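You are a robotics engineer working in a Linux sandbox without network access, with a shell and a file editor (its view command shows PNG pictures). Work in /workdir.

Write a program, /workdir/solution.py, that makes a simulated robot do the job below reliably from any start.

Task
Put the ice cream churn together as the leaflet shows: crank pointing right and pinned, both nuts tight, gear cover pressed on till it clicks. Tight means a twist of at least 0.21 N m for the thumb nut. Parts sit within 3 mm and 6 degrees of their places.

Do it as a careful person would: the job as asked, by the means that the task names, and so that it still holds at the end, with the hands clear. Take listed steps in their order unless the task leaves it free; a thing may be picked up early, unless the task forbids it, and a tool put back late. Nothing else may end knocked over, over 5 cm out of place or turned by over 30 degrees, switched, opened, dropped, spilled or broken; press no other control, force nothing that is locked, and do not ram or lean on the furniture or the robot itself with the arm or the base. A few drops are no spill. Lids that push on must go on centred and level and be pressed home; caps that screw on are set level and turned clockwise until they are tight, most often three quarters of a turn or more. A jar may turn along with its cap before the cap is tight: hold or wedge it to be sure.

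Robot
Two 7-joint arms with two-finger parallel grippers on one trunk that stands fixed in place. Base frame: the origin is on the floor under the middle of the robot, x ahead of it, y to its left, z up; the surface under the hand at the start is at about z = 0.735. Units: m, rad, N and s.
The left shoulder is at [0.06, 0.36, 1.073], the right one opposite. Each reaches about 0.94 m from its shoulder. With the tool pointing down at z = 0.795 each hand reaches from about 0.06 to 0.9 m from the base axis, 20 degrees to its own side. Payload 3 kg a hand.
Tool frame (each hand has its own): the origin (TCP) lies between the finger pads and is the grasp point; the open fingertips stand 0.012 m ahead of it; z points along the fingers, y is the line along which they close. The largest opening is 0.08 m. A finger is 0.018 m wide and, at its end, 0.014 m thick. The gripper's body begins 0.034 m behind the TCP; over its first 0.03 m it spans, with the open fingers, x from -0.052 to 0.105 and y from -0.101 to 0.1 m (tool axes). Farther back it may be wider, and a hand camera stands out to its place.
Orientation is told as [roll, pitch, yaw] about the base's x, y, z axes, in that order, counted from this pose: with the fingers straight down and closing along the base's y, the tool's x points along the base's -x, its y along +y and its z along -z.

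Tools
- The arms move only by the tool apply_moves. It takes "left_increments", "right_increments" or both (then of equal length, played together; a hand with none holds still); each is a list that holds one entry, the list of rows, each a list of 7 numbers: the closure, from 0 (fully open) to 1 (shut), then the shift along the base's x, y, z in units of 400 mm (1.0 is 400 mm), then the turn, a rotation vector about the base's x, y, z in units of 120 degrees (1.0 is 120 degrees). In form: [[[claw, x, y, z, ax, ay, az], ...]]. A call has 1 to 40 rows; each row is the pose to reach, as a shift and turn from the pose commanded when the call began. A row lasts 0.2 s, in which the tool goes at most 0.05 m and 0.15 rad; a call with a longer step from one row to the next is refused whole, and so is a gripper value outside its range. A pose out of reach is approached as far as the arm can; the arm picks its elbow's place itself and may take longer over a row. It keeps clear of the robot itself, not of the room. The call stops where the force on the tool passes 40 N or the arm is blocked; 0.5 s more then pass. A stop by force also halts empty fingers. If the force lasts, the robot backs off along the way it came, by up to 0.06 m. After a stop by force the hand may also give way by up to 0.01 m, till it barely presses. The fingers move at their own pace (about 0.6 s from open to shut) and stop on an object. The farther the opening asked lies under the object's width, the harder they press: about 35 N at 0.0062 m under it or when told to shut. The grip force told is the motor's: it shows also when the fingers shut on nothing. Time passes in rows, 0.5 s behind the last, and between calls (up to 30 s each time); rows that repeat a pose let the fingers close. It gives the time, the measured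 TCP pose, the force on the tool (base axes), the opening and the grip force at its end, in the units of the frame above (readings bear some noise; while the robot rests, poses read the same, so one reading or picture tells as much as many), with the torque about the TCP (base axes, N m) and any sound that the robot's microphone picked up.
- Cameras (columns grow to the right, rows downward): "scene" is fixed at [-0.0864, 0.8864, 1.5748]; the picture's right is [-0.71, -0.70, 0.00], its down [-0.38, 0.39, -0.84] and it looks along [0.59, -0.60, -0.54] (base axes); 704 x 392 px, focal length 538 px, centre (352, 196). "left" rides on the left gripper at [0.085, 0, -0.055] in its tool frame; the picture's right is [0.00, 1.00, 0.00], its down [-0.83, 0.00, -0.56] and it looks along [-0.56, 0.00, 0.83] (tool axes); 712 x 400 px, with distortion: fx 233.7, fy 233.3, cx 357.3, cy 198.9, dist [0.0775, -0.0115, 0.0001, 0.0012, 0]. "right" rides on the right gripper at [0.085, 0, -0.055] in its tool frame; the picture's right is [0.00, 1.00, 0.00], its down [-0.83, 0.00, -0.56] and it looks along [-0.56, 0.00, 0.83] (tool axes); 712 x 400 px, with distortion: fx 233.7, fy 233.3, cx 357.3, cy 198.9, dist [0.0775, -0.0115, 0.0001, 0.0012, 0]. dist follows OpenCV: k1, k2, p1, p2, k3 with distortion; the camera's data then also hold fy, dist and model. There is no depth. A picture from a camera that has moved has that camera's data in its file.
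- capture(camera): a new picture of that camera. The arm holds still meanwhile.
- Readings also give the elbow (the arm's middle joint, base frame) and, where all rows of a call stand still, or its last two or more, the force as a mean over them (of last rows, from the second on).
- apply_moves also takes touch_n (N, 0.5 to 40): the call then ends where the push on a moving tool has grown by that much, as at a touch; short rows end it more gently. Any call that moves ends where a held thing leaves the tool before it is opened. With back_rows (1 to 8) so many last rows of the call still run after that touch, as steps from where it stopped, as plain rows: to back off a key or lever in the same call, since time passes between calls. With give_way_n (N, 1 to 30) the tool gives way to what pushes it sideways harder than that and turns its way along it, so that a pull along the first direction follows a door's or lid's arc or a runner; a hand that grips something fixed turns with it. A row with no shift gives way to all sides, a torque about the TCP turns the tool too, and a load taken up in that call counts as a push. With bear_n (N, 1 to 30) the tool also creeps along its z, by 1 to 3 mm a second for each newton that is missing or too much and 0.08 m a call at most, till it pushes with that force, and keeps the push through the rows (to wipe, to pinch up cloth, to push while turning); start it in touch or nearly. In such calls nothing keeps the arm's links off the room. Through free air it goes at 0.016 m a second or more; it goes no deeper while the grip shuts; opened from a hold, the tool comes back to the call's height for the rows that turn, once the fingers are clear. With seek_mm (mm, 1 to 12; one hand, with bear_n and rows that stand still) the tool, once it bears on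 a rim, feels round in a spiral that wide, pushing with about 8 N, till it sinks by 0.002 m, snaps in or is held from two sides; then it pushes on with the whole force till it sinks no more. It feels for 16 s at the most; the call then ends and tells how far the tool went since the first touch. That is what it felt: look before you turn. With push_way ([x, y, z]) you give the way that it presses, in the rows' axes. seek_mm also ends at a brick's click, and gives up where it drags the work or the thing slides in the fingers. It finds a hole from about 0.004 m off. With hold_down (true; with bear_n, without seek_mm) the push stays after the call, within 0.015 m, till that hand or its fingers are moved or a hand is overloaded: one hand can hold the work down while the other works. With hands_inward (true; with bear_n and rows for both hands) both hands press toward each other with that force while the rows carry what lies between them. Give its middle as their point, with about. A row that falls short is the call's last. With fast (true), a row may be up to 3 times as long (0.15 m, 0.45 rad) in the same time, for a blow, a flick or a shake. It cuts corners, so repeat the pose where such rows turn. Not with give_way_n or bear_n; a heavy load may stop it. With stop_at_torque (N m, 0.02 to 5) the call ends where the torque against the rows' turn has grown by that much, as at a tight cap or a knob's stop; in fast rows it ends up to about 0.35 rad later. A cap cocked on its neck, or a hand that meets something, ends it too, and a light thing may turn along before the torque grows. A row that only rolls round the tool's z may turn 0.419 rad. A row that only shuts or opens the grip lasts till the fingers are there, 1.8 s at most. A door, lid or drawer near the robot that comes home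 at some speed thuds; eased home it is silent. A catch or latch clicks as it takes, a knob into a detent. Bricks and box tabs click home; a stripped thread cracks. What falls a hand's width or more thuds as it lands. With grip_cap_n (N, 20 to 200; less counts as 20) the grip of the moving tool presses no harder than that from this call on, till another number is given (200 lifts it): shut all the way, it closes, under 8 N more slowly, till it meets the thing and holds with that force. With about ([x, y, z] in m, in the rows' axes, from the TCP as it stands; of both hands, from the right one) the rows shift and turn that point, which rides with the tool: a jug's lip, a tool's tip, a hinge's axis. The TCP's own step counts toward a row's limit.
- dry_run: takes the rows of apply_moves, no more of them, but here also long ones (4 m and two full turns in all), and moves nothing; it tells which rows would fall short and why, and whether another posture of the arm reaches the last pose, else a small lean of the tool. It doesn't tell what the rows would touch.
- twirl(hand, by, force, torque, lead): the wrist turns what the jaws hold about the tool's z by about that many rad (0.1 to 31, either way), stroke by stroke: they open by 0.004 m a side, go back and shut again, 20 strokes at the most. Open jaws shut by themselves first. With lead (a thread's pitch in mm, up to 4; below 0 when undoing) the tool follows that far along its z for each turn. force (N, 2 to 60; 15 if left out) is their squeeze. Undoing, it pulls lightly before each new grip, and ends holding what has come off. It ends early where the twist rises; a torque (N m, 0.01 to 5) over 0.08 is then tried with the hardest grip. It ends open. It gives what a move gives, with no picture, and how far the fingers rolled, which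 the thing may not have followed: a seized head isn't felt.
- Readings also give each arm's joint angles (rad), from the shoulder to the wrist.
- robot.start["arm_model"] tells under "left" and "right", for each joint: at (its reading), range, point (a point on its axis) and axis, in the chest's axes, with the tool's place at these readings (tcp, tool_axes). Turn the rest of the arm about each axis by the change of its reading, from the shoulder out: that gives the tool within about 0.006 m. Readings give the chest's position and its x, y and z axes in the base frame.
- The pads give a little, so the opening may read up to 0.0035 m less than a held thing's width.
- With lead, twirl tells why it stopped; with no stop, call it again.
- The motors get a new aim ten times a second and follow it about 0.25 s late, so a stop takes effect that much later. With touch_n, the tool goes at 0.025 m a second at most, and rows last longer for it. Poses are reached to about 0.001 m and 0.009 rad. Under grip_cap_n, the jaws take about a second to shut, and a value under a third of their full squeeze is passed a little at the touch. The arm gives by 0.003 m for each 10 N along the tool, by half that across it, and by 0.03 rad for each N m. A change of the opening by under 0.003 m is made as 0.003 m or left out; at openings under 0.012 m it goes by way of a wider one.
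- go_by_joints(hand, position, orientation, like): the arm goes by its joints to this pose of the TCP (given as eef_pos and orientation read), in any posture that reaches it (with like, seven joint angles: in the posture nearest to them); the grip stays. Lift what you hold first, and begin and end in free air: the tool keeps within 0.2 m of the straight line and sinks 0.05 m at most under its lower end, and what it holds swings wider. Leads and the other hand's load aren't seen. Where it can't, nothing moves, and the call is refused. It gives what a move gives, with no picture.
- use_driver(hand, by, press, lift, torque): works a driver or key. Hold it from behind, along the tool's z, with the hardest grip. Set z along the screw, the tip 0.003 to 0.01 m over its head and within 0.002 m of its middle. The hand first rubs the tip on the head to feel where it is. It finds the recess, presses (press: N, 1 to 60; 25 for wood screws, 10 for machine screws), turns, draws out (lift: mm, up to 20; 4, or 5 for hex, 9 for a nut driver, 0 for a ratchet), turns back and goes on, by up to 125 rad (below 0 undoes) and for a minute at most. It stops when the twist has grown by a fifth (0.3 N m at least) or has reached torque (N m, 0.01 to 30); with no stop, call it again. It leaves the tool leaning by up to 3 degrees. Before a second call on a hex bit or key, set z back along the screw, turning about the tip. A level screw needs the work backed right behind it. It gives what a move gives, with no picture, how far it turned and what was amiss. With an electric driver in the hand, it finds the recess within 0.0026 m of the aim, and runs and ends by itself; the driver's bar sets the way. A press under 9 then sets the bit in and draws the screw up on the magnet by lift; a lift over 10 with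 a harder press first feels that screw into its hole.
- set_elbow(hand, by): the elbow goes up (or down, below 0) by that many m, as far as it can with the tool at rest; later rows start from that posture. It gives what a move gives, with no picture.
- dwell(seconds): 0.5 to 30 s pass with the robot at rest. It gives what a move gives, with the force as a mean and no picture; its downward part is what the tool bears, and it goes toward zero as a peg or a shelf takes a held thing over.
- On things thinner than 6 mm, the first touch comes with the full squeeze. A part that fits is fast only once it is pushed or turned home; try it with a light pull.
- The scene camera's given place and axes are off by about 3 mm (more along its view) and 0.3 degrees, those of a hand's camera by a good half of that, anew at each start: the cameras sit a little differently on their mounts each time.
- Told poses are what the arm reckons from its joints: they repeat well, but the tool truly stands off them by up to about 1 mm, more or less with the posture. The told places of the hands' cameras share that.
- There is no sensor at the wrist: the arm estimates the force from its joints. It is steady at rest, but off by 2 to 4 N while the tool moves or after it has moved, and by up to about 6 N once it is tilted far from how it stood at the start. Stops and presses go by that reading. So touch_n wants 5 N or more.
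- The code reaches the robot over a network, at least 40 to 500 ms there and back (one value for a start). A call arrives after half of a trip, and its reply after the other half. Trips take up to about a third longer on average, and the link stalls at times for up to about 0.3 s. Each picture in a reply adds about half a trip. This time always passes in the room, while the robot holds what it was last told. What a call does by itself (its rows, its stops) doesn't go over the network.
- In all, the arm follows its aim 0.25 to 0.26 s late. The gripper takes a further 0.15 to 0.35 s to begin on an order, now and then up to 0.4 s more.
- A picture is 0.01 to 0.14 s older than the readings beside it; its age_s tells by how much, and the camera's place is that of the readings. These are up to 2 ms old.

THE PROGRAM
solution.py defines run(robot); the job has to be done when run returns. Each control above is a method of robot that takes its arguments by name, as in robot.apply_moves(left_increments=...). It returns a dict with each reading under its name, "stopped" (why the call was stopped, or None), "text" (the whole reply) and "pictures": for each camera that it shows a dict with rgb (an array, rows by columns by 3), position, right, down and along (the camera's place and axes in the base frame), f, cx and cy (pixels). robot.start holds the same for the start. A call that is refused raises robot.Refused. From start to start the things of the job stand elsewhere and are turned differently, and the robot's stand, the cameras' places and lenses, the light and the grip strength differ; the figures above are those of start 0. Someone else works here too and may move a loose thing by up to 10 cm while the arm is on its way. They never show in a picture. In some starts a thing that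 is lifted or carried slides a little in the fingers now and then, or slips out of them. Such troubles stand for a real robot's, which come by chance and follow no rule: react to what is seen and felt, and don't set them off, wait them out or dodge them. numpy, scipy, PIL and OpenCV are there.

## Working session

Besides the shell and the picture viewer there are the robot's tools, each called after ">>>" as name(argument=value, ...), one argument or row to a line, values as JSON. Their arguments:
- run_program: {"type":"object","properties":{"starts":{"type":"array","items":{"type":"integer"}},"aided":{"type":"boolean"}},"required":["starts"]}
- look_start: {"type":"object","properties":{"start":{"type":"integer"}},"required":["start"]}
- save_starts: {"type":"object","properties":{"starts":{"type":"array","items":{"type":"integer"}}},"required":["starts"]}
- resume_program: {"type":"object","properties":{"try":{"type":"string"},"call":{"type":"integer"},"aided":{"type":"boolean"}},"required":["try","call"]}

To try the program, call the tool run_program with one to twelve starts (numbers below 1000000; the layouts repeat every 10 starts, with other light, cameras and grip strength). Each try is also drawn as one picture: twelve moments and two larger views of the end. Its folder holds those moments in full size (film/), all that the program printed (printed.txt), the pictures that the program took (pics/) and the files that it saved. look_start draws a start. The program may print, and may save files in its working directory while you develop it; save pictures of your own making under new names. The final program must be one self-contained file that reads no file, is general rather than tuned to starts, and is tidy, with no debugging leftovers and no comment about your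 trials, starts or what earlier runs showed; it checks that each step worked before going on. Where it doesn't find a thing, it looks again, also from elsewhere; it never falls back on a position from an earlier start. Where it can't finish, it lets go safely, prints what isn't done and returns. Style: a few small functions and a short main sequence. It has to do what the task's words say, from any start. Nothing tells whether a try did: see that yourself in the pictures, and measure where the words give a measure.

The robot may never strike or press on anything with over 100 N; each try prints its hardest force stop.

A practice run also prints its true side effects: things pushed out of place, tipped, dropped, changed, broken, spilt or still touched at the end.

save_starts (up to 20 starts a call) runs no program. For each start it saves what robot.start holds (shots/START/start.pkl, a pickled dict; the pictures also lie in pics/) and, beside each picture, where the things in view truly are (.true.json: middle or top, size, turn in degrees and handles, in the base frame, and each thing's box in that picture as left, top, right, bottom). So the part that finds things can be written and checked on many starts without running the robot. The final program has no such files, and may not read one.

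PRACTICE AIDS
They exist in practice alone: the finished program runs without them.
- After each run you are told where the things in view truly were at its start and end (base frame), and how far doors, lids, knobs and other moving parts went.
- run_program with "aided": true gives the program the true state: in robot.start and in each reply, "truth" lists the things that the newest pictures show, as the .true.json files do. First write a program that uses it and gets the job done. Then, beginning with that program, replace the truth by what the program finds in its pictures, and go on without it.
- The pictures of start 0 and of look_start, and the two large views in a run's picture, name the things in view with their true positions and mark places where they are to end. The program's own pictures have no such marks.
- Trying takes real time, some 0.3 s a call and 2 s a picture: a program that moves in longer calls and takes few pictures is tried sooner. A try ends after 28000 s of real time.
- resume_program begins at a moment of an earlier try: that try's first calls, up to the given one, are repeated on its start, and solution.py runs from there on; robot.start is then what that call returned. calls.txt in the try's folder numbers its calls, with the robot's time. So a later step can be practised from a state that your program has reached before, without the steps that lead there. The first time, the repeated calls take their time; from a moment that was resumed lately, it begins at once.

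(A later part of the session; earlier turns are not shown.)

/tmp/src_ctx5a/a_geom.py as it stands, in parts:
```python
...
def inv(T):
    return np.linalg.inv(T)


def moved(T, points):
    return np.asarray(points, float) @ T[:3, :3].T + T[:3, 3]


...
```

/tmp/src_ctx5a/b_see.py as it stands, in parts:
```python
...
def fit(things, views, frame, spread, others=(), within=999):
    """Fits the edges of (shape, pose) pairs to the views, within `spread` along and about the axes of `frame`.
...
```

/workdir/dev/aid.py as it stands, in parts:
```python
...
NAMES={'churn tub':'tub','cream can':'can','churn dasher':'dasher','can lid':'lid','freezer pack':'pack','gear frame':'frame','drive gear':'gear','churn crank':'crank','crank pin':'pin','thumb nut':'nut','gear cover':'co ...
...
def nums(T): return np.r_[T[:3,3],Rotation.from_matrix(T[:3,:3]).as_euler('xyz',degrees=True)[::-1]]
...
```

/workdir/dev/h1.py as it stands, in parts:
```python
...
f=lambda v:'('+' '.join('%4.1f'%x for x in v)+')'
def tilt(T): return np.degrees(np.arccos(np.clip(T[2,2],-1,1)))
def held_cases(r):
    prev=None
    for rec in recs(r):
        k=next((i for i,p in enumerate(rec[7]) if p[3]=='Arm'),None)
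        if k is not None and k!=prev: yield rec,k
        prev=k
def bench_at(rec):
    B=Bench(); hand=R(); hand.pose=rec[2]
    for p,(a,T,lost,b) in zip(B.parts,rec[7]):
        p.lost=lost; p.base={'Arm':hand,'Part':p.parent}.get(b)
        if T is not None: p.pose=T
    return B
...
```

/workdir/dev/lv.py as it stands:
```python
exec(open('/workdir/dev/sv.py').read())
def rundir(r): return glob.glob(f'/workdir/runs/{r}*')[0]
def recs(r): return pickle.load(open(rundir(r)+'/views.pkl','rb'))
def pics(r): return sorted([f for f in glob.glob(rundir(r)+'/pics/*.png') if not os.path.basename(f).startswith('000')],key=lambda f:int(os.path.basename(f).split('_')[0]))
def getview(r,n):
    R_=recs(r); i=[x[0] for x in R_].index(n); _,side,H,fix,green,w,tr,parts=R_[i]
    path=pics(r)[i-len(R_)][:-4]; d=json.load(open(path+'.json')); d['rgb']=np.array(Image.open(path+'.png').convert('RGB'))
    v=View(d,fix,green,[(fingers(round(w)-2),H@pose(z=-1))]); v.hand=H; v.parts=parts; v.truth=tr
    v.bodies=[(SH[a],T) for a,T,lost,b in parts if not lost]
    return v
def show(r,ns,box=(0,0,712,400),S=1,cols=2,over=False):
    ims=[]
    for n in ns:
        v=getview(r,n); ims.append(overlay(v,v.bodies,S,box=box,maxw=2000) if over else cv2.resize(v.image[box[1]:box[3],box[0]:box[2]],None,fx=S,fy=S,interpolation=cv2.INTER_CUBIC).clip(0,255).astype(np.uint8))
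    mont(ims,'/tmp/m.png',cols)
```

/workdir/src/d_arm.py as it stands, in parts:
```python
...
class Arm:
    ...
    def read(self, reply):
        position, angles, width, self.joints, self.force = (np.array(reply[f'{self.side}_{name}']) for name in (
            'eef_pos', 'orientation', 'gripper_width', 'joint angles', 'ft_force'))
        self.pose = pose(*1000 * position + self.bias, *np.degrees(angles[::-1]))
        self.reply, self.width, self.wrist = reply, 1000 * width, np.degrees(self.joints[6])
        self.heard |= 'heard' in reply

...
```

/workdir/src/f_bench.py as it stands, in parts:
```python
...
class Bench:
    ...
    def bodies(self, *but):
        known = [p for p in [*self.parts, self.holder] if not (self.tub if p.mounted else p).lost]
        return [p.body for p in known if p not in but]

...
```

```bash
cd /workdir; cat > /tmp/a.py <<'EOF'
exec(open('/workdir/dev/h1.py').read().split("if __name__")[0])
for r in '033_start1 033_start3 033_start5 032 025_start0 025_start2 025_start3 025_start5 023'.split():
    for rec,k in held_cases(r):
        B=bench_at(rec); p=B.parts[k]; v=getview(r,rec[0]); H=rec[2]; T0=p.pose
        ts=[t for t in rec[6] or [] if NAMES.get(t['name'])==p.name]
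        if not ts: continue
        t=min(ts,key=lambda t:np.linalg.norm(np.array(t['centre'])*1000-p.middle)); err=lambda T:(np.array(t['centre'])*1000-moved(T,p.shape.middle))@H[:3,:3]
        out=[]
        for sp in ((0.4,0.2,0.4,0,0.3,0.3),(0.3,0.2,3,0,0.2,0.3),(1.5,0.4,3,1,3.5,2.5)):
            m,q=fit([(p.shape,T0)],[v],H,sp,B.bodies(p)); out.append((q,m@T0))
        if out[2][0]>out[0][0]+0.05 or abs(t['tilt']-tilt(T0))>1.5 or np.abs(err(T0)).max()>2.5:
            print(r[-8:],rec[0],p.name,'e',f(err(T0)),'tilt %d/%.0f'%(t['tilt'],tilt(T0)),'| q %.2f | %.2f'%(out[0][0],out[1][0]),f(err(out[1][1])),'| %.2f'%out[2][0],f(err(out[2][1])),'t%.0f'%tilt(out[2][1]),f(nums(inv(H)@out[2][1]@inv(T0)@H)[3:]))
EOF
python3 /tmp/a.py
```

```text
3_start1 67 dasher e (-1.1 -0.2 -0.2) tilt 0/0 | q 0.61 | 0.62 (-1.0 -0.1  0.9) | 0.70 (-1.0 -0.2  0.9) t0 ( 2.1  0.3  0.3)
3_start1 110 pack e ( 0.7  0.0 -2.8) tilt 2/0 | q 0.32 | 0.28 ( 0.2  0.0 -1.1) | 0.64 (-0.6  0.4 -2.7) t2 ( 2.0 -2.1 -0.0)
3_start1 157 frame e (-2.8  0.2  0.1) tilt 2/0 | q 0.49 | 0.45 (-2.8  0.2  2.2) | 0.65 (-2.4  0.2  1.4) t2 (-0.0  2.0  0.1)
3_start1 225 nut e (-0.3  0.7  0.6) tilt 0/0 | q 0.64 | 0.64 (-0.4  0.7 -0.1) | 0.70 (-0.2  0.6 -0.2) t2 ( 0.0  1.6 -0.0)
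3_start1 290 cover e ( 0.2  0.7  0.2) tilt 0/0 | q 0.45 | 0.45 ( 0.1  0.7  0.1) | 0.51 (-1.7  0.5  2.6) t3 (-0.5  2.6  0.4)
3_start1 312 crank e ( 0.7  1.7 -0.7) tilt 0/0 | q 0.48 | 0.47 ( 0.6  2.0  0.5) | 0.53 ( 1.8  1.7 -1.1) t1 ( 0.2  0.9  0.1)
3_start1 333 pin e (-1.4  0.5  1.2) tilt 0/0 | q 0.51 | 0.52 (-1.4  0.4  1.3) | 0.71 (-0.0  0.1  1.2) t3 (-0.6  3.0  0.5)
3_start3 24 nut e ( 0.8  0.8  0.2) tilt 0/0 | q 0.59 | 0.58 ( 0.7  0.8  0.1) | 0.65 ( 0.6  0.8  0.1) t2 ( 0.0  1.8 -0.1)
3_start3 164 pack e ( 1.0  0.1 -4.7) tilt 2/0 | q 0.35 | 0.26 ( 0.5  0.1 -3.4) | 0.55 (-0.2  0.4 -3.4) t2 ( 1.1 -1.9 -0.1)
3_start3 212 nut e (-0.4  0.3 -0.5) tilt 0/0 | q 0.63 | 0.63 (-0.4  0.3 -0.2) | 0.68 (-0.1  0.3 -0.4) t2 (-0.0  1.7 -0.0)
3_start3 285 nut e ( 0.4  0.6  0.3) tilt 0/0 | q 0.64 | 0.64 ( 0.2  0.6  0.3) | 0.70 ( 0.0  0.5  0.5) t1 (-0.0  1.6  0.0)
3_start3 350 cover e ( 0.4 -0.0  0.6) tilt 0/0 | q 0.35 | 0.35 ( 0.5  0.0  1.8) | 0.48 (-1.3 -0.1  2.1) t3 ( 0.5  2.7 -0.4)
3_start5 244 nut e ( 1.0  0.1  0.7) tilt 0/0 | q 0.63 | 0.63 ( 0.9  0.1  0.4) | 0.71 ( 1.0  0.1  0.4) t2 ( 0.0  1.7 -0.3)
3_start5 344 cover e ( 0.7 -0.8  0.2) tilt 0/0 | q 0.45 | 0.41 ( 0.9 -0.8  1.4) | 0.58 ( 0.2 -0.9  1.2) t3 ( 0.5  2.7 -0.4)
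3_start5 367 crank e (-0.4 -1.0  0.3) tilt 1/0 | q 0.49 | 0.48 (-0.2 -0.9  0.8) | 0.57 (-0.0 -0.4  0.3) t1 (-0.3 -0.7 -0.1)
3_start5 390 pin e (-0.2 -1.3  0.4) tilt 0/0 | q 0.71 | 0.74 (-0.1 -1.2  1.0) | 0.77 ( 0.8 -1.2  0.5) t1 (-0.1  1.3 -0.1)
032 396 nut e ( 0.2 -0.3 -1.6) tilt 108/108 | q 0.59 | 0.61 ( 0.1 -0.3 -0.6) | 0.65 ( 0.6 -0.3 -0.9) t106 ( 0.3  1.5 -0.0)
032 533 cover e ( 0.8  0.3  0.2) tilt 102/102 | q 0.53 | 0.56 ( 0.7  0.4  1.6) | 0.64 ( 0.4  0.4  1.4) t98 (-0.4 -4.0 -0.1)
032 635 cover e ( 1.4  0.6  0.3) tilt 1/0 | q 0.58 | 0.56 ( 1.3  0.7  1.1) | 0.71 (-0.8  0.8  2.7) t2 (-0.7 -1.6 -0.1)
032 714 pin e (-1.1  1.1 -0.4) tilt 91/90 | q 0.72 | 0.76 (-1.1  1.1  0.8) | 0.82 (-0.5  1.0  0.3) t90 ( 0.5 -0.2  0.0)
5_start0 45 can e ( 0.1 -0.5  0.4) tilt 0/0 | q 0.64 | 0.64 ( 0.4 -0.6 -0.3) | 0.70 ( 0.8 -0.7 -0.5) t1 (-0.0  0.3  0.4)
5_start0 104 pack e ( 0.9 -0.3 -2.6) tilt 1/0 | q 0.50 | 0.54 ( 0.2 -0.3 -4.6) | 0.65 ( 0.2 -0.4 -3.2) t2 (-0.7 -1.5  0.3)
5_start0 188 pack e (-0.1 -0.7  0.2) tilt 0/0 | q 0.55 | 0.58 ( 0.2 -1.0 -2.5) | 0.60 ( 0.2 -1.1 -0.7) t1 (-0.0 -0.2  0.4)
5_start0 295 nut e ( 1.3 -0.9  0.2) tilt 1/1 | q 0.64 | 0.63 ( 1.2 -0.9  0.1) | 0.71 ( 1.0 -0.9  0.2) t2 ( 0.0  1.8 -0.0)
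5_start0 379 cover e ( 0.0  0.8  0.1) tilt 0/0 | q 0.41 | 0.41 ( 0.0  0.9 -0.3) | 0.53 (-0.7  1.0  1.4) t3 (-0.0  2.8 -0.3)
5_start0 400 crank e ( 0.8  0.5 -1.2) tilt 6/0 | q 0.23 | 0.37 ( 1.2  0.7  4.3) | 0.55 ( 2.7  1.1 -0.7) t4 ( 1.0 -4.7  0.6)
5_start0 442 pin e (-1.0 -0.2 -5.1) tilt 1/0 | q 0.32 | 0.57 (-0.9 -0.1  2.7) | 0.68 (-0.2  0.1  2.1) t2 ( 0.4 -1.9 -0.3)
5_start2 24 nut e ( 1.6  0.5 -0.4) tilt 0/0 | q 0.53 | 0.53 ( 1.4  0.6  0.0) | 0.66 ( 0.5  0.3  0.6) t2 ( 0.2  2.0 -0.1)
5_start2 183 frame e (-1.0  0.6  1.2) tilt 0/0 | q 0.54 | 0.54 (-1.1  0.4  1.0) | 0.60 (-1.2  0.5  1.3) t0 ( 0.1  0.0 -0.2)
5_start2 203 nut e ( 1.5  0.0  0.4) tilt 0/0 | q 0.61 | 0.61 ( 1.4  0.0  0.7) | 0.71 ( 1.0  0.0  0.9) t2 ( 0.0  2.0 -0.1)
5_start2 234 nut e ( 1.7 -0.5 -0.2) tilt 0/0 | q 0.58 | 0.59 ( 1.6 -0.5  0.2) | 0.69 ( 1.2 -0.5  0.5) t2 ( 0.1  1.9 -0.1)
5_start2 287 cover e ( 1.5  0.4  0.9) tilt 0/0 | q 0.37 | 0.36 ( 1.4  0.3  0.9) | 0.44 (-0.1  0.2  1.3) t2 (-0.3  2.1  0.4)
5_start2 310 crank e ( 2.2  1.1  0.1) tilt 0/0 | q 0.41 | 0.41 ( 2.2  1.0 -0.5) | 0.56 ( 1.5  0.7 -0.2) t0 (-1.3 -0.1 -0.3)
5_start3 88 dasher e ( 0.5  0.3 -1.5) tilt 0/0 | q 0.38 | 0.35 ( 1.0  0.4  2.7) | 0.67 ( 0.6  0.6  0.5) t0 (-6.3  0.3 -0.1)
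5_start3 192 frame e ( 2.0 -0.5  1.3) tilt 0/0 | q 0.35 | 0.33 ( 1.5 -0.3  0.9) | 0.57 ( 1.4  0.7  1.0) t1 ( 0.1  0.1 -0.8)
5_start3 268 frame e ( 1.5  0.0  1.3) tilt 0/0 | q 0.38 | 0.42 ( 0.6  0.3  2.8) | 0.58 ( 1.3  1.2  1.6) t0 (-0.3 -0.0 -0.5)
5_start3 344 frame e ( 2.1 -0.4  1.4) tilt 0/0 | q 0.42 | 0.44 ( 1.3 -0.1  2.4) | 0.55 ( 1.9  0.9  1.3) t0 (-0.3 -0.0 -0.4)
5_start3 420 frame e ( 1.8  0.2  1.3) tilt 0/0 | q 0.40 | 0.40 ( 1.2  0.4  1.6) | 0.58 ( 1.5  1.3  1.1) t1 (-0.2 -0.1 -0.5)
5_start3 522 pin e (-0.7 -0.2  1.0) tilt 0/0 | q 0.55 | 0.56 (-0.7 -0.1  1.7) | 0.64 (-0.9  0.1  1.7) t1 (-0.1 -0.8 -0.4)
5_start3 540 pin e (-0.1 -0.2 -0.7) tilt 1/0 | q 0.57 | 0.61 (-0.2 -0.2  0.1) | 0.65 (-0.8 -0.2  0.4) t1 (-0.0 -0.8  0.1)
5_start3 558 pin e (-0.3  0.0 -0.3) tilt 1/0 | q 0.52 | 0.61 (-0.3 -0.1  0.9) | 0.65 (-0.6 -0.2  1.0) t1 ( 0.0 -0.6  0.3)
5_start3 576 pin e (-0.2  0.1 -0.4) tilt 1/0 | q 0.37 | 0.60 (-0.2  0.2  1.2) | 0.63 (-0.4  0.3  1.3) t0 (-0.0 -0.2 -0.3)
5_start3 594 pin e (-0.8 -0.6  0.4) tilt 1/0 | q 0.33 | 0.38 (-0.8 -0.5  1.4) | 0.59 (-1.0  0.0  1.4) t1 (-0.1 -0.6 -1.2)
5_start3 612 pin e (-0.0  0.2 -0.0) tilt 1/0 | q 0.47 | 0.53 (-0.1 -0.0  0.9) | 0.64 (-0.5 -0.2  1.1) t1 ( 0.1 -0.8  0.5)
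5_start3 654 crank e (-0.8  0.5  0.8) tilt 0/0 | q 0.37 | 0.37 (-0.5  0.6 -0.1) | 0.48 (-0.0  1.0 -1.9) t2 ( 0.3 -1.8  0.5)
5_start3 672 crank e (-1.4  1.1  0.3) tilt 0/0 | q 0.44 | 0.44 (-1.0  1.3 -0.0) | 0.52 (-0.5  1.4 -0.1) t1 ( 0.3  0.7  0.4)
5_start3 726 crank e (-1.9  1.0 -0.4) tilt 0/0 | q 0.38 | 0.36 (-1.8  1.0  1.5) | 0.51 (-0.1  1.2 -1.4) t0 ( 0.6  0.3  0.6)
5_start3 744 crank e (-1.9  0.9  0.4) tilt 0/0 | q 0.32 | 0.37 (-1.9  1.2  2.1) | 0.47 (-0.5  1.6 -2.1) t2 ( 0.9 -1.8  0.8)
5_start3 762 crank e (-0.9  0.1  0.4) tilt 0/0 | q 0.35 | 0.35 (-0.6  0.2  0.3) | 0.45 ( 0.2  0.3 -0.5) t1 ( 0.9  0.8  0.6)
5_start3 780 crank e (-1.1  0.9 -0.0) tilt 0/0 | q 0.36 | 0.35 (-0.9  0.9 -0.2) | 0.49 (-0.2  1.4 -0.8) t1 ( 0.2  0.7  0.5)
5_start3 822 crank e (-0.5  1.1 -0.3) tilt 0/0 | q 0.37 | 0.38 (-0.2  1.1 -0.9) | 0.47 ( 0.3  1.6 -2.7) t2 ( 0.2 -1.9  0.5)
5_start3 840 crank e (-1.7  1.3 -0.2) tilt 0/0 | q 0.38 | 0.40 (-1.2  1.4 -0.8) | 0.47 (-0.7  1.5 -2.8) t2 ( 0.6 -2.2  0.2)
5_start3 858 crank e (-1.4  0.1 -0.0) tilt 0/0 | q 0.35 | 0.37 (-1.0  0.2 -1.1) | 0.47 (-0.3  0.6 -3.1) t2 ( 0.3 -2.1  0.7)
5_start3 876 crank e (-1.1  1.3  0.1) tilt 0/0 | q 0.41 | 0.38 (-1.1  1.5  1.1) | 0.49 ( 0.2  1.5 -0.9) t1 ( 0.1  0.7  0.4)
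5_start5 24 nut e ( 1.1  0.3 -1.4) tilt 0/0 | q 0.57 | 0.65 ( 1.1  0.3  0.3) | 0.75 ( 1.1  0.2  0.4) t1 ( 0.1  1.6  0.0)
5_start5 85 dasher e (-0.6 -0.1  0.1) tilt 0/0 | q 0.61 | 0.60 (-0.6 -0.2  0.2) | 0.70 (-1.0  0.0  0.7) t1 ( 0.5  0.3 -0.6)
5_start5 126 lid e ( 0.8  0.0 -2.9) tilt 0/0 | q 0.39 | 0.67 ( 0.5 -0.0  0.6) | 0.68 ( 0.3 -0.0  0.7) t0 ( 0.0 -0.0 -0.3)
5_start5 188 frame e (-2.7 -0.3  0.5) tilt 0/0 | q 0.66 | 0.65 (-2.3 -0.4  0.4) | 0.67 (-2.0 -0.4  0.3) t0 (-0.0 -0.3  0.0)
5_start5 208 nut e ( 1.2  0.4 -0.6) tilt 0/0 | q 0.55 | 0.56 ( 1.1  0.3 -0.2) | 0.64 ( 1.0  0.3  0.0) t2 ( 0.0  1.8 -0.1)
5_start5 241 nut e ( 1.3  0.9  0.7) tilt 0/0 | q 0.57 | 0.57 ( 1.2  0.8  1.0) | 0.65 ( 1.3  0.6  1.0) t2 ( 0.1  1.7  0.1)
023 250 cover e ( 1.1 -0.7  0.1) tilt 0/0 | q 0.47 | 0.48 ( 1.1 -0.6  2.3) | 0.52 ( 0.1 -0.5  2.4) t2 (-0.7  2.1  0.3)
023 359 pin e ( 0.5 -0.6  0.5) tilt 0/0 | q 0.62 | 0.65 ( 0.5 -0.5  1.3) | 0.73 ( 2.2 -0.3  0.2) t4 ( 0.3  4.0 -0.2)
```

```bash
cd /workdir; ls; wc -l src/*.py; ls runs | tail -20
```

```text
dev
pics
runs
shots
solution.py
src
start0
states
  187 src/a_geom.py
  240 src/b_see.py
  159 src/c_parts.py
  147 src/d_arm.py
  116 src/e_plan.py
  138 src/f_bench.py
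  327 src/g_job.py
 1314 total
020_start49
021_start4
022_start4
023_start4
024_start4
025_start0
025_start1
025_start2
025_start3
025_start5
026_start4
027_start4
028_start4
029_start4
030_start4
031_start4
032_start4
033_start1
033_start3
033_start5
```

```bash
cd /workdir; cat src/a_geom.py src/b_see.py
```

```text
"""Puts the ice cream churn together in the order of its leaflet. Units: mm, degrees and N."""
from contextlib import suppress
from dataclasses import dataclass
from functools import cache, cached_property
from itertools import product
from operator import itemgetter

import cv2
import numpy as np
from scipy.ndimage import gaussian_filter1d
from scipy.spatial import cKDTree
from scipy.spatial.transform import Rotation

TABLE, NEAR, FAR, RIGHT, LEFT = 735.0, 515, 1100, -500, 640  # the table's height, and the part of it that is searched
UP = np.array([0.0, 0.0, 1.0])


# ---------------------------------------------------------------- geometry

def pose(x=0.0, y=0.0, z=0.0, yaw=0.0, pitch=0.0, roll=0.0):
    T = np.eye(4)
    T[:3, :3] = Rotation.from_euler('xyz', [roll, pitch, yaw], degrees=True).as_matrix()
    T[:3, 3] = x, y, z
    return T


def inv(T):
    return np.linalg.inv(T)


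def moved(T, points):
    return np.asarray(points, float) @ T[:3, :3].T + T[:3, 3]


def unit(v):
    return v / (np.linalg.norm(v, axis=-1, keepdims=True) + 1e-12)


def wrap(angle, period=360):
    return (angle + period / 2) % period - period / 2


def yaw_of(T):
    return np.degrees(np.arctan2(-T[..., 0, 1], T[..., 1, 1]))


def apart(A, B):
    """The distance and the angle between two poses."""
    return np.linalg.norm(A[:3, 3] - B[:3, 3]), np.degrees(Rotation.from_matrix(A[:3, :3].T @ B[:3, :3]).magnitude())


def line(a, b, step):
    """Points on a segment, each with its direction."""
    a, b = np.array(a, float), np.array(b, float)
    n = max(1, round(np.linalg.norm(b - a) / step))
    return np.c_[a + np.outer((np.arange(n) + 0.5) / n, b - a), np.tile(unit(b - a), (n, 1))]


class Box:
    def __init__(self, colour, x, y, z, at=pose()):
        self.colour, self.at = colour, at
        self.low, self.high = np.array([x, y, z], float).T

    def distance(self, p):
        return np.maximum(self.low - p, p - self.high).max(axis=-1)

    def edges(self, step, eye):
        corners = [np.where([i & 1, i & 2, i & 4], self.high, self.low) for i in range(8)]
        return [line(corners[i], corners[i | bit], step) for i in range(8) for bit in (1, 2, 4) if not i & bit]


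class Tube:
    """A tube round z, or its sector within `arc` degrees of x. Two outer radii make it a cone."""

    def __init__(self, colour, inner, outer, z, at=pose(), arc=180):
        self.colour, self.at, self.arc, self.z = colour, at, np.radians(arc), z
        self.inner, self.outer = inner, np.ones(2) * outer
        self.slope = (self.outer[1] - self.outer[0]) / (z[1] - z[0])
        r = self.outer.max()
        self.low, self.high = np.array([-r, -r, z[0]]), np.array([r, r, z[1]])

    def distance(self, p):
        r, up = np.hypot(p[..., 0], p[..., 1]), p[..., 2] - self.z[0]
        d = np.maximum((r - self.outer[0] - self.slope * up) / np.hypot(1, self.slope),
                       np.maximum(-up, p[..., 2] - self.z[1]))
        if self.inner:
            d = np.maximum(d, self.inner - r)
        if self.arc < np.pi:
            d = np.maximum(d, np.abs(p[..., 1]) * np.cos(self.arc) - p[..., 0] * np.sin(self.arc))
        return d

    def edges(self, step, eye):
        def at(r, a, z):
            return np.stack([r * np.cos(a), r * np.sin(a), z + 0 * a], -1)
        found, ends = [], [-self.arc, self.arc] if self.arc < np.pi else []
        for radii in [self.outer, [self.inner] * 2] if self.inner else [self.outer]:
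            n = max(12, round(2 * self.arc * max(radii) / step))
            a = self.arc * (2 * (np.arange(n) + 0.5) / n - 1)
            found += [np.c_[at(r, a, z), at(1, a + np.pi / 2, 0)] for r, z in zip(radii, self.z)]
            found += [line(at(radii[0], a, self.z[0]), at(radii[1], a, self.z[1]), step) for a in ends]
        found += [line(at(self.inner, a, z), at(r, a, z), step) for a in ends for r, z in zip(self.outer, self.z)]
        grazing = (self.outer[0] + self.slope * (eye[2] - self.z[0])) / (np.hypot(eye[0], eye[1]) + 1e-9)
        for side in (-1, 1) if abs(grazing) < 1 else ():
            a = np.arctan2(eye[1], eye[0]) + side * np.arccos(grazing)
            if np.cos(a) >= np.cos(self.arc):
                outline = line(at(self.outer[0], a, self.z[0]), at(self.outer[1], a, self.z[1]), step)
                found.append(outline * [1, 1, 1, 2, 2, 2])
        return found


class Shape:
    """A union of solids, less those without a colour."""

    def __init__(self, *solids):
        self.solids = [s for s in solids if s.colour]
        self.holes = [s for s in solids if not s.colour]
        corners = np.vstack([moved(s.at, [np.where([i & 1, i & 2, i & 4], s.high, s.low) for i in range(8)])
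                             for s in self.solids])
        self.low, self.high = corners.min(axis=0), corners.max(axis=0)
        self.size = np.linalg.norm(self.high - self.low)
        self.step = np.clip(self.size / 70, 1.2, 3.0)

    @staticmethod
    def distances(solids, p):
        return [s.distance((p - s.at[:3, 3]) @ s.at[:3, :3]) for s in solids]

    def distance(self, p):
        d = np.min(self.distances(self.solids, p), axis=0)
        return np.maximum(d, -np.min(self.distances(self.holes, p), axis=0)) if self.holes else d

    def colours(self, p):
        return np.array([s.colour for s in self.solids])[np.argmin(self.distances(self.solids, p), axis=0)]

    def edges(self, eye):
        """Points and directions of the creases, and of the outlines as seen from `eye`."""
        points, ways = [], []
        for s in self.solids + self.holes:
            e = np.vstack(s.edges(self.step, moved(inv(s.at), eye)))
            points.append(moved(s.at, e[:, :3]))
            ways.append(e[:, 3:] @ s.at[:3, :3].T)
        points, ways = np.vstack(points), np.vstack(ways)
        outline, ways = np.linalg.norm(ways, axis=1) > 1.5, unit(ways)
        u = unit(np.cross(ways, [0.31, 0.17, 0.93]))
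        a = np.arange(16)[:, None, None] * np.pi / 8
        filled = (self.distance(points + 0.6 * (u * np.cos(a) + np.cross(ways, u) * np.sin(a))) < 0).sum(axis=0)
        keep = (filled > 1) & (filled < 15) & (outline | (np.abs(filled - 8) > 1))
        return points[keep], ways[keep]

    def hides(self, points, eye):
        way, t = unit(eye - points), np.full(len(points), 0.7)
        hidden, live = np.zeros(len(points), bool), np.arange(len(points))
        end = np.linalg.norm(eye - points, axis=1)
        for _ in range(45):
            d = self.distance(points[live] + way[live] * t[live, None])
            hidden[live] = d < -0.15
            t[live] += np.maximum(d, 0.8)
            live = live[~hidden[live] & (t[live] < end[live])]
            if not len(live):
                break
        return hidden

    @cache
    def skin(self, step, margin=0.0):
        """Points on the surface, or `margin` off it, and their normals."""
        axes = [np.arange(a - margin - step / 3, b + margin + step, step) for a, b in zip(self.low, self.high)]
        p = np.stack(np.meshgrid(*axes), -1).reshape(-1, 3)
        p = p[np.abs(self.distance(p) - margin) < 0.7 * step]
        for _ in range(3):
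            normal = unit(np.stack([self.distance(p + e) - self.distance(p - e) for e in 0.05 * np.eye(3)], -1))
            p = p - normal * (self.distance(p) - margin)[:, None]
        keep = np.abs(self.distance(p) - margin) < 0.1
        return p[keep], normal[keep]

    @cached_property
    def cloud(self):
        return self.skin(max(1.5, self.size / 200))[0]

    @cached_property
    def middle(self):
        return (self.cloud.min(axis=0) + self.cloud.max(axis=0)) / 2

    def resting(self, pitch, roll):
        """Its pose when it is tipped by these angles and lies on the origin."""
        tip = pose(pitch=pitch, roll=roll)
        points = moved(tip, self.cloud)
        low, high = points.min(axis=0), points.max(axis=0)
        return pose(*-(low + high)[:2] / 2, -low[2]) @ tip


# ---------------------------------------------------------------- pictures

# Red over green, blue over green and green, as logarithms and relative to the table; then their spreads.
COLOURS = {
    'table': ((0.00, 0.00, -0.15), (0.04, 0.04, 0.6)), 'paper': ((0.19, 0.14, 0.2), (0.05, 0.05, 0.3)),
    'cream': ((0.14, 0.10, -0.1), (0.05, 0.05, 0.5)), 'white': ((0.15, 0.19, 0.1), (0.05, 0.05, 0.4)),
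    'steel': ((0.14, 0.17, -0.5), (0.06, 0.06, 0.6)), 'black': ((0.16, 0.19, -0.95), (0.06, 0.06, 0.42)),
    'red': ((1.05, 0.10, -0.8), (0.25, 0.12, 0.8)), 'brown': ((0.45, -0.05, -0.7), (0.12, 0.10, 0.6)),
    'wood': ((0.50, -0.32, -0.7), (0.13, 0.17, 0.7)), 'brass': ((0.30, -0.42, -0.2), (0.10, 0.25, 0.6)),
    'blue': ((-0.40, 0.43, -0.3), (0.12, 0.09, 0.7))}


def tints(rgb):
    red, green, blue = np.moveaxis(np.log(rgb + 8), -1, 0)
    return np.stack([red - green, blue - green, green], -1)


class View:
    """A picture with its camera's pose; `fix` corrects the camera's seat on the hand, `green` is the table's tint."""

    def __init__(self, picture, fix=pose(), green=0, screens=()):
        self.image, self.green = picture['rgb'].astype(np.float32), green
        u, _, vt = np.linalg.svd(np.array([picture['right'], picture['down'], picture['along']]).T)
        told = pose(*1000 * np.array(picture['position']))
        told[:3, :3] = u @ vt
        self.pose, self.screens = told @ fix, list(screens)
        self.eye = self.pose[:3, 3]
        self.focal = np.array([picture['f'], picture.get('fy', picture['f'])])
        self.centre = np.array([picture['cx'], picture['cy']]) - 0.5
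        self.dist = picture.get('dist', np.zeros(5))

    def project(self, points):
        q = (points - self.eye) @ self.pose[:3, :3]
        x, y = (np.clip(q[..., i] / np.maximum(q[..., 2], 1), -1.7, 1.7) for i in (0, 1))
        k1, k2, p1, p2, k3 = self.dist
        r2 = x * x + y * y
        gain = 1 + r2 * (k1 + r2 * (k2 + r2 * k3))
        return self.centre + self.focal * np.stack([x * gain + 2 * p1 * x * y + p2 * (r2 + 2 * x * x),
                                                    y * gain + 2 * p2 * x * y + p1 * (r2 + 2 * y * y)], -1)

    def inside(self, uv, margin=4):
        return ((uv > margin) & (uv < np.array(self.image.shape[1::-1]) - 1 - margin)).all(axis=-1)

    def sees(self, points, things):
        """Which of the points are in the picture, and behind none of the (shape, pose) pairs."""
        seen = self.inside(self.project(points))
        for shape, T in [*self.screens, *things]:
            eye, p = moved(inv(T), self.eye), moved(inv(T), points)
            middle, way = (shape.low + shape.high) / 2, unit(p - eye)
            near = np.linalg.norm(np.cross(middle - eye, way), axis=1) < np.linalg.norm(shape.high - middle)
            if (seen & near).any():
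                seen[seen & near] = ~shape.hides(p[seen & near], eye)
        return seen

    def pixels(self, points):
        """Rows and columns; what is outside the picture lands on its border."""
        uv = self.project(points).round().astype(int)
        return uv[..., 1].clip(0, self.image.shape[0] - 1), uv[..., 0].clip(0, self.image.shape[1] - 1)

    @cached_property
    def likeness(self):
        """For each of the colours, how like it each pixel is, from 0 to 1."""
        seen = tints(cv2.GaussianBlur(self.image, (0, 0), 0.7)) - self.green
        misfit = np.array([(((seen - mean) / spread) ** 2).sum(axis=-1) for mean, spread in COLOURS.values()])
        misfit /= 2.8 ** (self.image > 249).sum(axis=-1)  # glare hides the colour
        likeness = np.exp(0.5 * (misfit.min(axis=0).clip(0, 10) - misfit))
        likeness[1] = cv2.morphologyEx(likeness[1], cv2.MORPH_CLOSE, np.ones((41, 41)))  # paper, with what is printed on it
        return likeness

    def open_pixels(self, things):
        """The pixels that show none of the (shape, pose) pairs."""
        covered = np.ones(self.image.shape[:2], np.uint8)
        covered[1:-1, 1:-1] = 0
        for shape, T in [*self.screens, *things]:
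            for solid in shape.solids:
                rim = moved(T @ solid.at, np.vstack(solid.edges(8, UP))[:, :3])
                if ((rim - self.eye) @ self.pose[:3, 2] > 30).any():
                    cv2.fillConvexPoly(covered, cv2.convexHull(self.project(rim).round().astype(np.int32)), 1)
        return cv2.dilate(covered, np.ones((5, 5))) == 0

    def steps(self, uv, normal, reach):
        """The clearest steps of colour along each normal: their offsets in pixels and weights from 0 to 1."""
        s = np.arange(-reach - 2, reach + 2.1, 0.5)
        along = normal[:, None, ::-1] * [1, -1]
        grids = [(uv[:, None] + s[:, None] * normal[:, None] + t * along).astype(np.float32) for t in (-1.2, 0, 1.2)]
        colour = sum(cv2.remap(self.image, g, None, cv2.INTER_LINEAR, borderMode=cv2.BORDER_REPLICATE) for g in grids) / 3
        slope = 2 * np.linalg.norm(gaussian_filter1d(colour, 1.2, axis=1, order=1), axis=2)
        a, b, c = slope[:, :-2], slope[:, 1:-1], slope[:, 2:]
        contrast = b / (colour[:, 1:-1].mean(axis=2) + 40)
        weight = np.where((b > a) & (b >= c), contrast ** 2 / (contrast ** 2 + 0.06 ** 2), 0)
        offset = s[1:-1] + 0.25 * (a - c) / np.minimum(a - 2 * b + c, -1e-6)
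        best = np.argsort(-weight, axis=1)[:, :2 + reach // 2]
        return np.take_along_axis(offset, best, 1).clip(-99, 99), np.take_along_axis(weight, best, 1)


def nudge(change, frame):
    """The motion that shifts along and turns about the axes of `frame`."""
    step = pose(*change[:3])
    step[:3, :3] = Rotation.from_rotvec(change[3:], degrees=True).as_matrix()
    return frame @ step @ inv(frame)


def measure(view, points, ways, frame, reach):
    """Steps near the projected edges, and how a nudge would move each edge along its normal."""
    uv = view.project(points)
    along = view.project(points + 0.1 * ways) - uv
    normal = unit(along)[:, ::-1] * [1, -1]
    slopes = [((view.project(moved(nudge(e, frame), points)) - uv) * normal).sum(axis=1) / 0.01
              for e in 0.01 * np.eye(6)]
    return (*view.steps(uv, normal, reach), np.stack(slopes, 1))


def match(offset, weight, shift, sigma):
    """For each edge point, the fit of the step that suits a shift best, and its offset."""
    fits = weight * np.exp(-0.5 * ((offset - shift[..., None]) / sigma) ** 2)
    best = fits.argmax(axis=-1)[..., None]
    return np.take_along_axis(fits, best, -1)[..., 0], np.take_along_axis(offset + 0 * fits, best, -1)[..., 0]


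def visible_edges(view, things, others, centre, within):
    """The things' edge points within a distance of `centre` that the view shows, and their directions."""
    points, ways = [], []
    for shape, T in things:
        p, w = shape.edges(moved(inv(T), view.eye))
        points.append(moved(T, p))
        ways.append(w @ T[:3, :3].T)
    points, ways = np.vstack(points), np.vstack(ways)
    keep = np.linalg.norm(points - centre, axis=1) < within
    keep &= np.linalg.norm(np.cross(ways, unit(points - view.eye)), axis=1) > 0.25
    keep[keep] = view.sees(points[keep], [*things, *others])
    return points[keep], ways[keep]


def fit(things, views, frame, spread, others=(), within=999):
    """Fits the edges of (shape, pose) pairs to the views, within `spread` along and about the axes of `frame`.

    Returns the motion that does so, and the share of the edges that the pictures then bear out.
    """
    spread, total, motion, quality = np.array(spread, float), np.zeros(6), pose(), 0.0
    for wide in (True, False):
        placed, found = [(shape, motion @ T) for shape, T in things], []
        for view in views:
            points, ways = visible_edges(view, placed, others, frame[:3, 3], within)
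            if len(points) > 5:
                found.append(measure(view, points, ways, frame, 16 if wide else 4))
        if not found:
            return motion, 0.0
        offset, weight, slopes = (np.concatenate(x) for x in zip(*found))
        slopes, starts = slopes * spread, [np.zeros(6)]
        if wide:
            tries = np.random.default_rng(0).normal(size=(1200, 6)) * np.linspace(0, 1.3, 1200)[:, None]
            few = slice(None, None, 1 + len(offset) // 250)
            scores = match(offset[few], weight[few], tries @ slopes[few].T, 1.6)[0].sum(axis=1)
            starts = tries[np.argsort(-scores)[:8]] * (spread > 0)
        quality = -1
        for start in starts:
            for sigma in (2, 2, 1.5, 1.5, 1.2, 1, 1, 0.8, 0.8, 0.8) if wide else (1,) * 3 + (0.8,) * 8:
                fits, target = match(offset, weight, slopes @ start, sigma)
                start = np.linalg.solve(slopes.T * fits @ slopes + 4 * np.eye(6), slopes.T * fits @ target - 4 * total)
            if fits.mean() > quality:
                quality, change = fits.mean(), start
        motion, total = nudge(change * spread, frame) @ motion, total + change
    return motion, quality


def spin(yaws):
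    return Rotation.from_rotvec(yaws[:, None] * UP, degrees=True)


@cache
class Figure:
    """A shape as it lies on the table, tipped by two angles: points on it, and a ring of points round it."""
    ways = np.array([pose(yaw=a, pitch=b)[:3, 2] for b in (8, 22, 36, 50, 65) for a in range(0, 360, 30)])

    def __init__(self, shape, period, pitch, roll):
        rng, tip = np.random.default_rng(0), pose(pitch=pitch, roll=roll)
        skin, normals = shape.skin(max(1.5, shape.size / 200))
        self.period, self.rest = period if pitch % 180 == 0 else 360, shape.resting(pitch, roll)
        points, normals, names = moved(self.rest, skin), moved(tip, normals), shape.colours(skin)
        self.radius = np.ptp(points[:, :2], axis=0).max() / 2

        ring = rng.uniform(points.min(axis=0) - 9, points.max(axis=0) + 9, (20000, 3)) * [1, 1, 0]
        footprint = cKDTree(points[:, :2])
        gap, nearest = footprint.query(ring[:, :2], distance_upper_bound=9)
        keep = np.flatnonzero(np.abs(gap - 4 - self.radius / 60) < 1.2)[:60]
        self.ring, self.outward = ring[keep], unit((ring[keep] - points[nearest[keep]]) * [1, 1, 0])
        beside = [points[i, 2] for i in footprint.query_ball_point(self.ring[:, :2], gap[keep] + 3)]
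        self.ring[:, 2], self.rise = [z.min() for z in beside], np.outer([np.ptp(z) for z in beside], UP)

        telling = np.where(names == 'mirror', normals[:, 2] > 0.6, normals[:, 2] > -0.9)
        colours = np.array([list(COLOURS).index(name.replace('mirror', 'steel')) for name in names])
        odds = telling * (1 + 2 * normals[:, 2].clip(0)) / np.sqrt(np.bincount(colours, telling)[colours] + 1)
        pick = rng.choice(len(points), 200, p=odds / odds.sum())
        self.points, self.colours, self.main = points[pick], colours[pick], np.bincount(colours, telling).argmax()
        shown = np.array([(normals[pick] @ way).clip(0) * ~shape.hides(skin[pick], 1e3 * way @ tip[:3, :3]) for way in self.ways])
        shown /= 1 + 2 * normals[pick, 2].clip(0)
        self.shares = shown / (shown.sum(axis=1, keepdims=True) + 0.02 * shown.sum(axis=1).max())

    def at(self, place):
        return pose(*place[:2], TABLE, place[2]) @ self.rest

    def place(self, T):
        T = T @ inv(self.rest)
        return np.array([*T[:2, 3], yaw_of(T)])

    def score(self, places, views, masks):
        """For rows of x, y and yaw: how well the open pixels suit the figure (1 at best), and how many views of it they make."""
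        turns, origins = spin(places[:, 2]), np.c_[places[:, :2], np.full(len(places), TABLE)]
        points, ring = (origins[:, None] + p @ turns.inv().as_matrix() for p in (self.points, self.ring))
        sums = np.zeros((4, len(places)))
        for view, mask in zip(views, masks):
            eye = turns.inv().apply(view.eye - origins)
            behind = ((eye[:, None] - self.ring) * self.outward).sum(axis=-1, keepdims=True) < 0
            on, off = view.pixels(points), view.pixels(ring + behind * self.rise)
            shown = self.shares[((eye - self.points.mean(axis=0)) @ self.ways.T).argmax(axis=1)] * mask[on]
            clear = mask[off] / len(self.ring)
            terms = shown * view.likeness[(self.colours, *on)], shown, clear * (view.likeness[0][off] - view.likeness[self.main][off]), clear
            sums += np.array([t.sum(axis=1) for t in terms]) * (400 / np.linalg.norm(eye, axis=1).clip(400)) ** 2
        alike, shown, bare, clear = sums
        return alike / (shown + 0.2) + 0.5 * (bare / (clear + 0.2) - 1), shown

    def search(self, views, masks, low, high):
        """The likeliest places between two rows of x, y and yaw, the best first."""
        rng, points = np.random.default_rng(0), self.points[self.colours == self.main]
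        spots = np.mgrid[low[0]:high[0]:4, low[1]:high[1]:4, 0:1].reshape(3, -1).T + (TABLE + points[:, 2].mean()) * UP
        seen = [(mask[view.pixels(spots)], view.likeness[self.main][view.pixels(spots)]) for view, mask in zip(views, masks)]
        odds = (sum(shown * alike for shown, alike in seen) / sum((shown for shown, _ in seen), 0.5)) ** 3 + 1e-9
        yaws = rng.uniform(low[2], high[2], 3000)
        tries = rng.choice(spots, 3000, p=odds / odds.sum()) - spin(yaws).apply(rng.choice(points, 3000))
        tries, scale = np.c_[tries[:, :2], yaws], np.array([self.radius, self.radius, 57])
        for wobble in (0.25, 0.18, 0.12, 0.08, 0.05, 0.03, 0):
            tries = tries.clip(low, high)
            tries, best = tries[np.argsort(-self.score(tries, views, masks)[0])], []
            while len(tries) and len(best) < 8 + 100 * wobble:
                best.append(tries[0])
                tries = tries[np.linalg.norm(wrap(tries - tries[0], np.array([1e4, 1e4, self.period or 1])) / scale, axis=1) > 0.5]
            tries = np.vstack([best, *(best + wobble * scale * rng.normal(size=(24, len(best), 3)))])
        return np.array(best)
```

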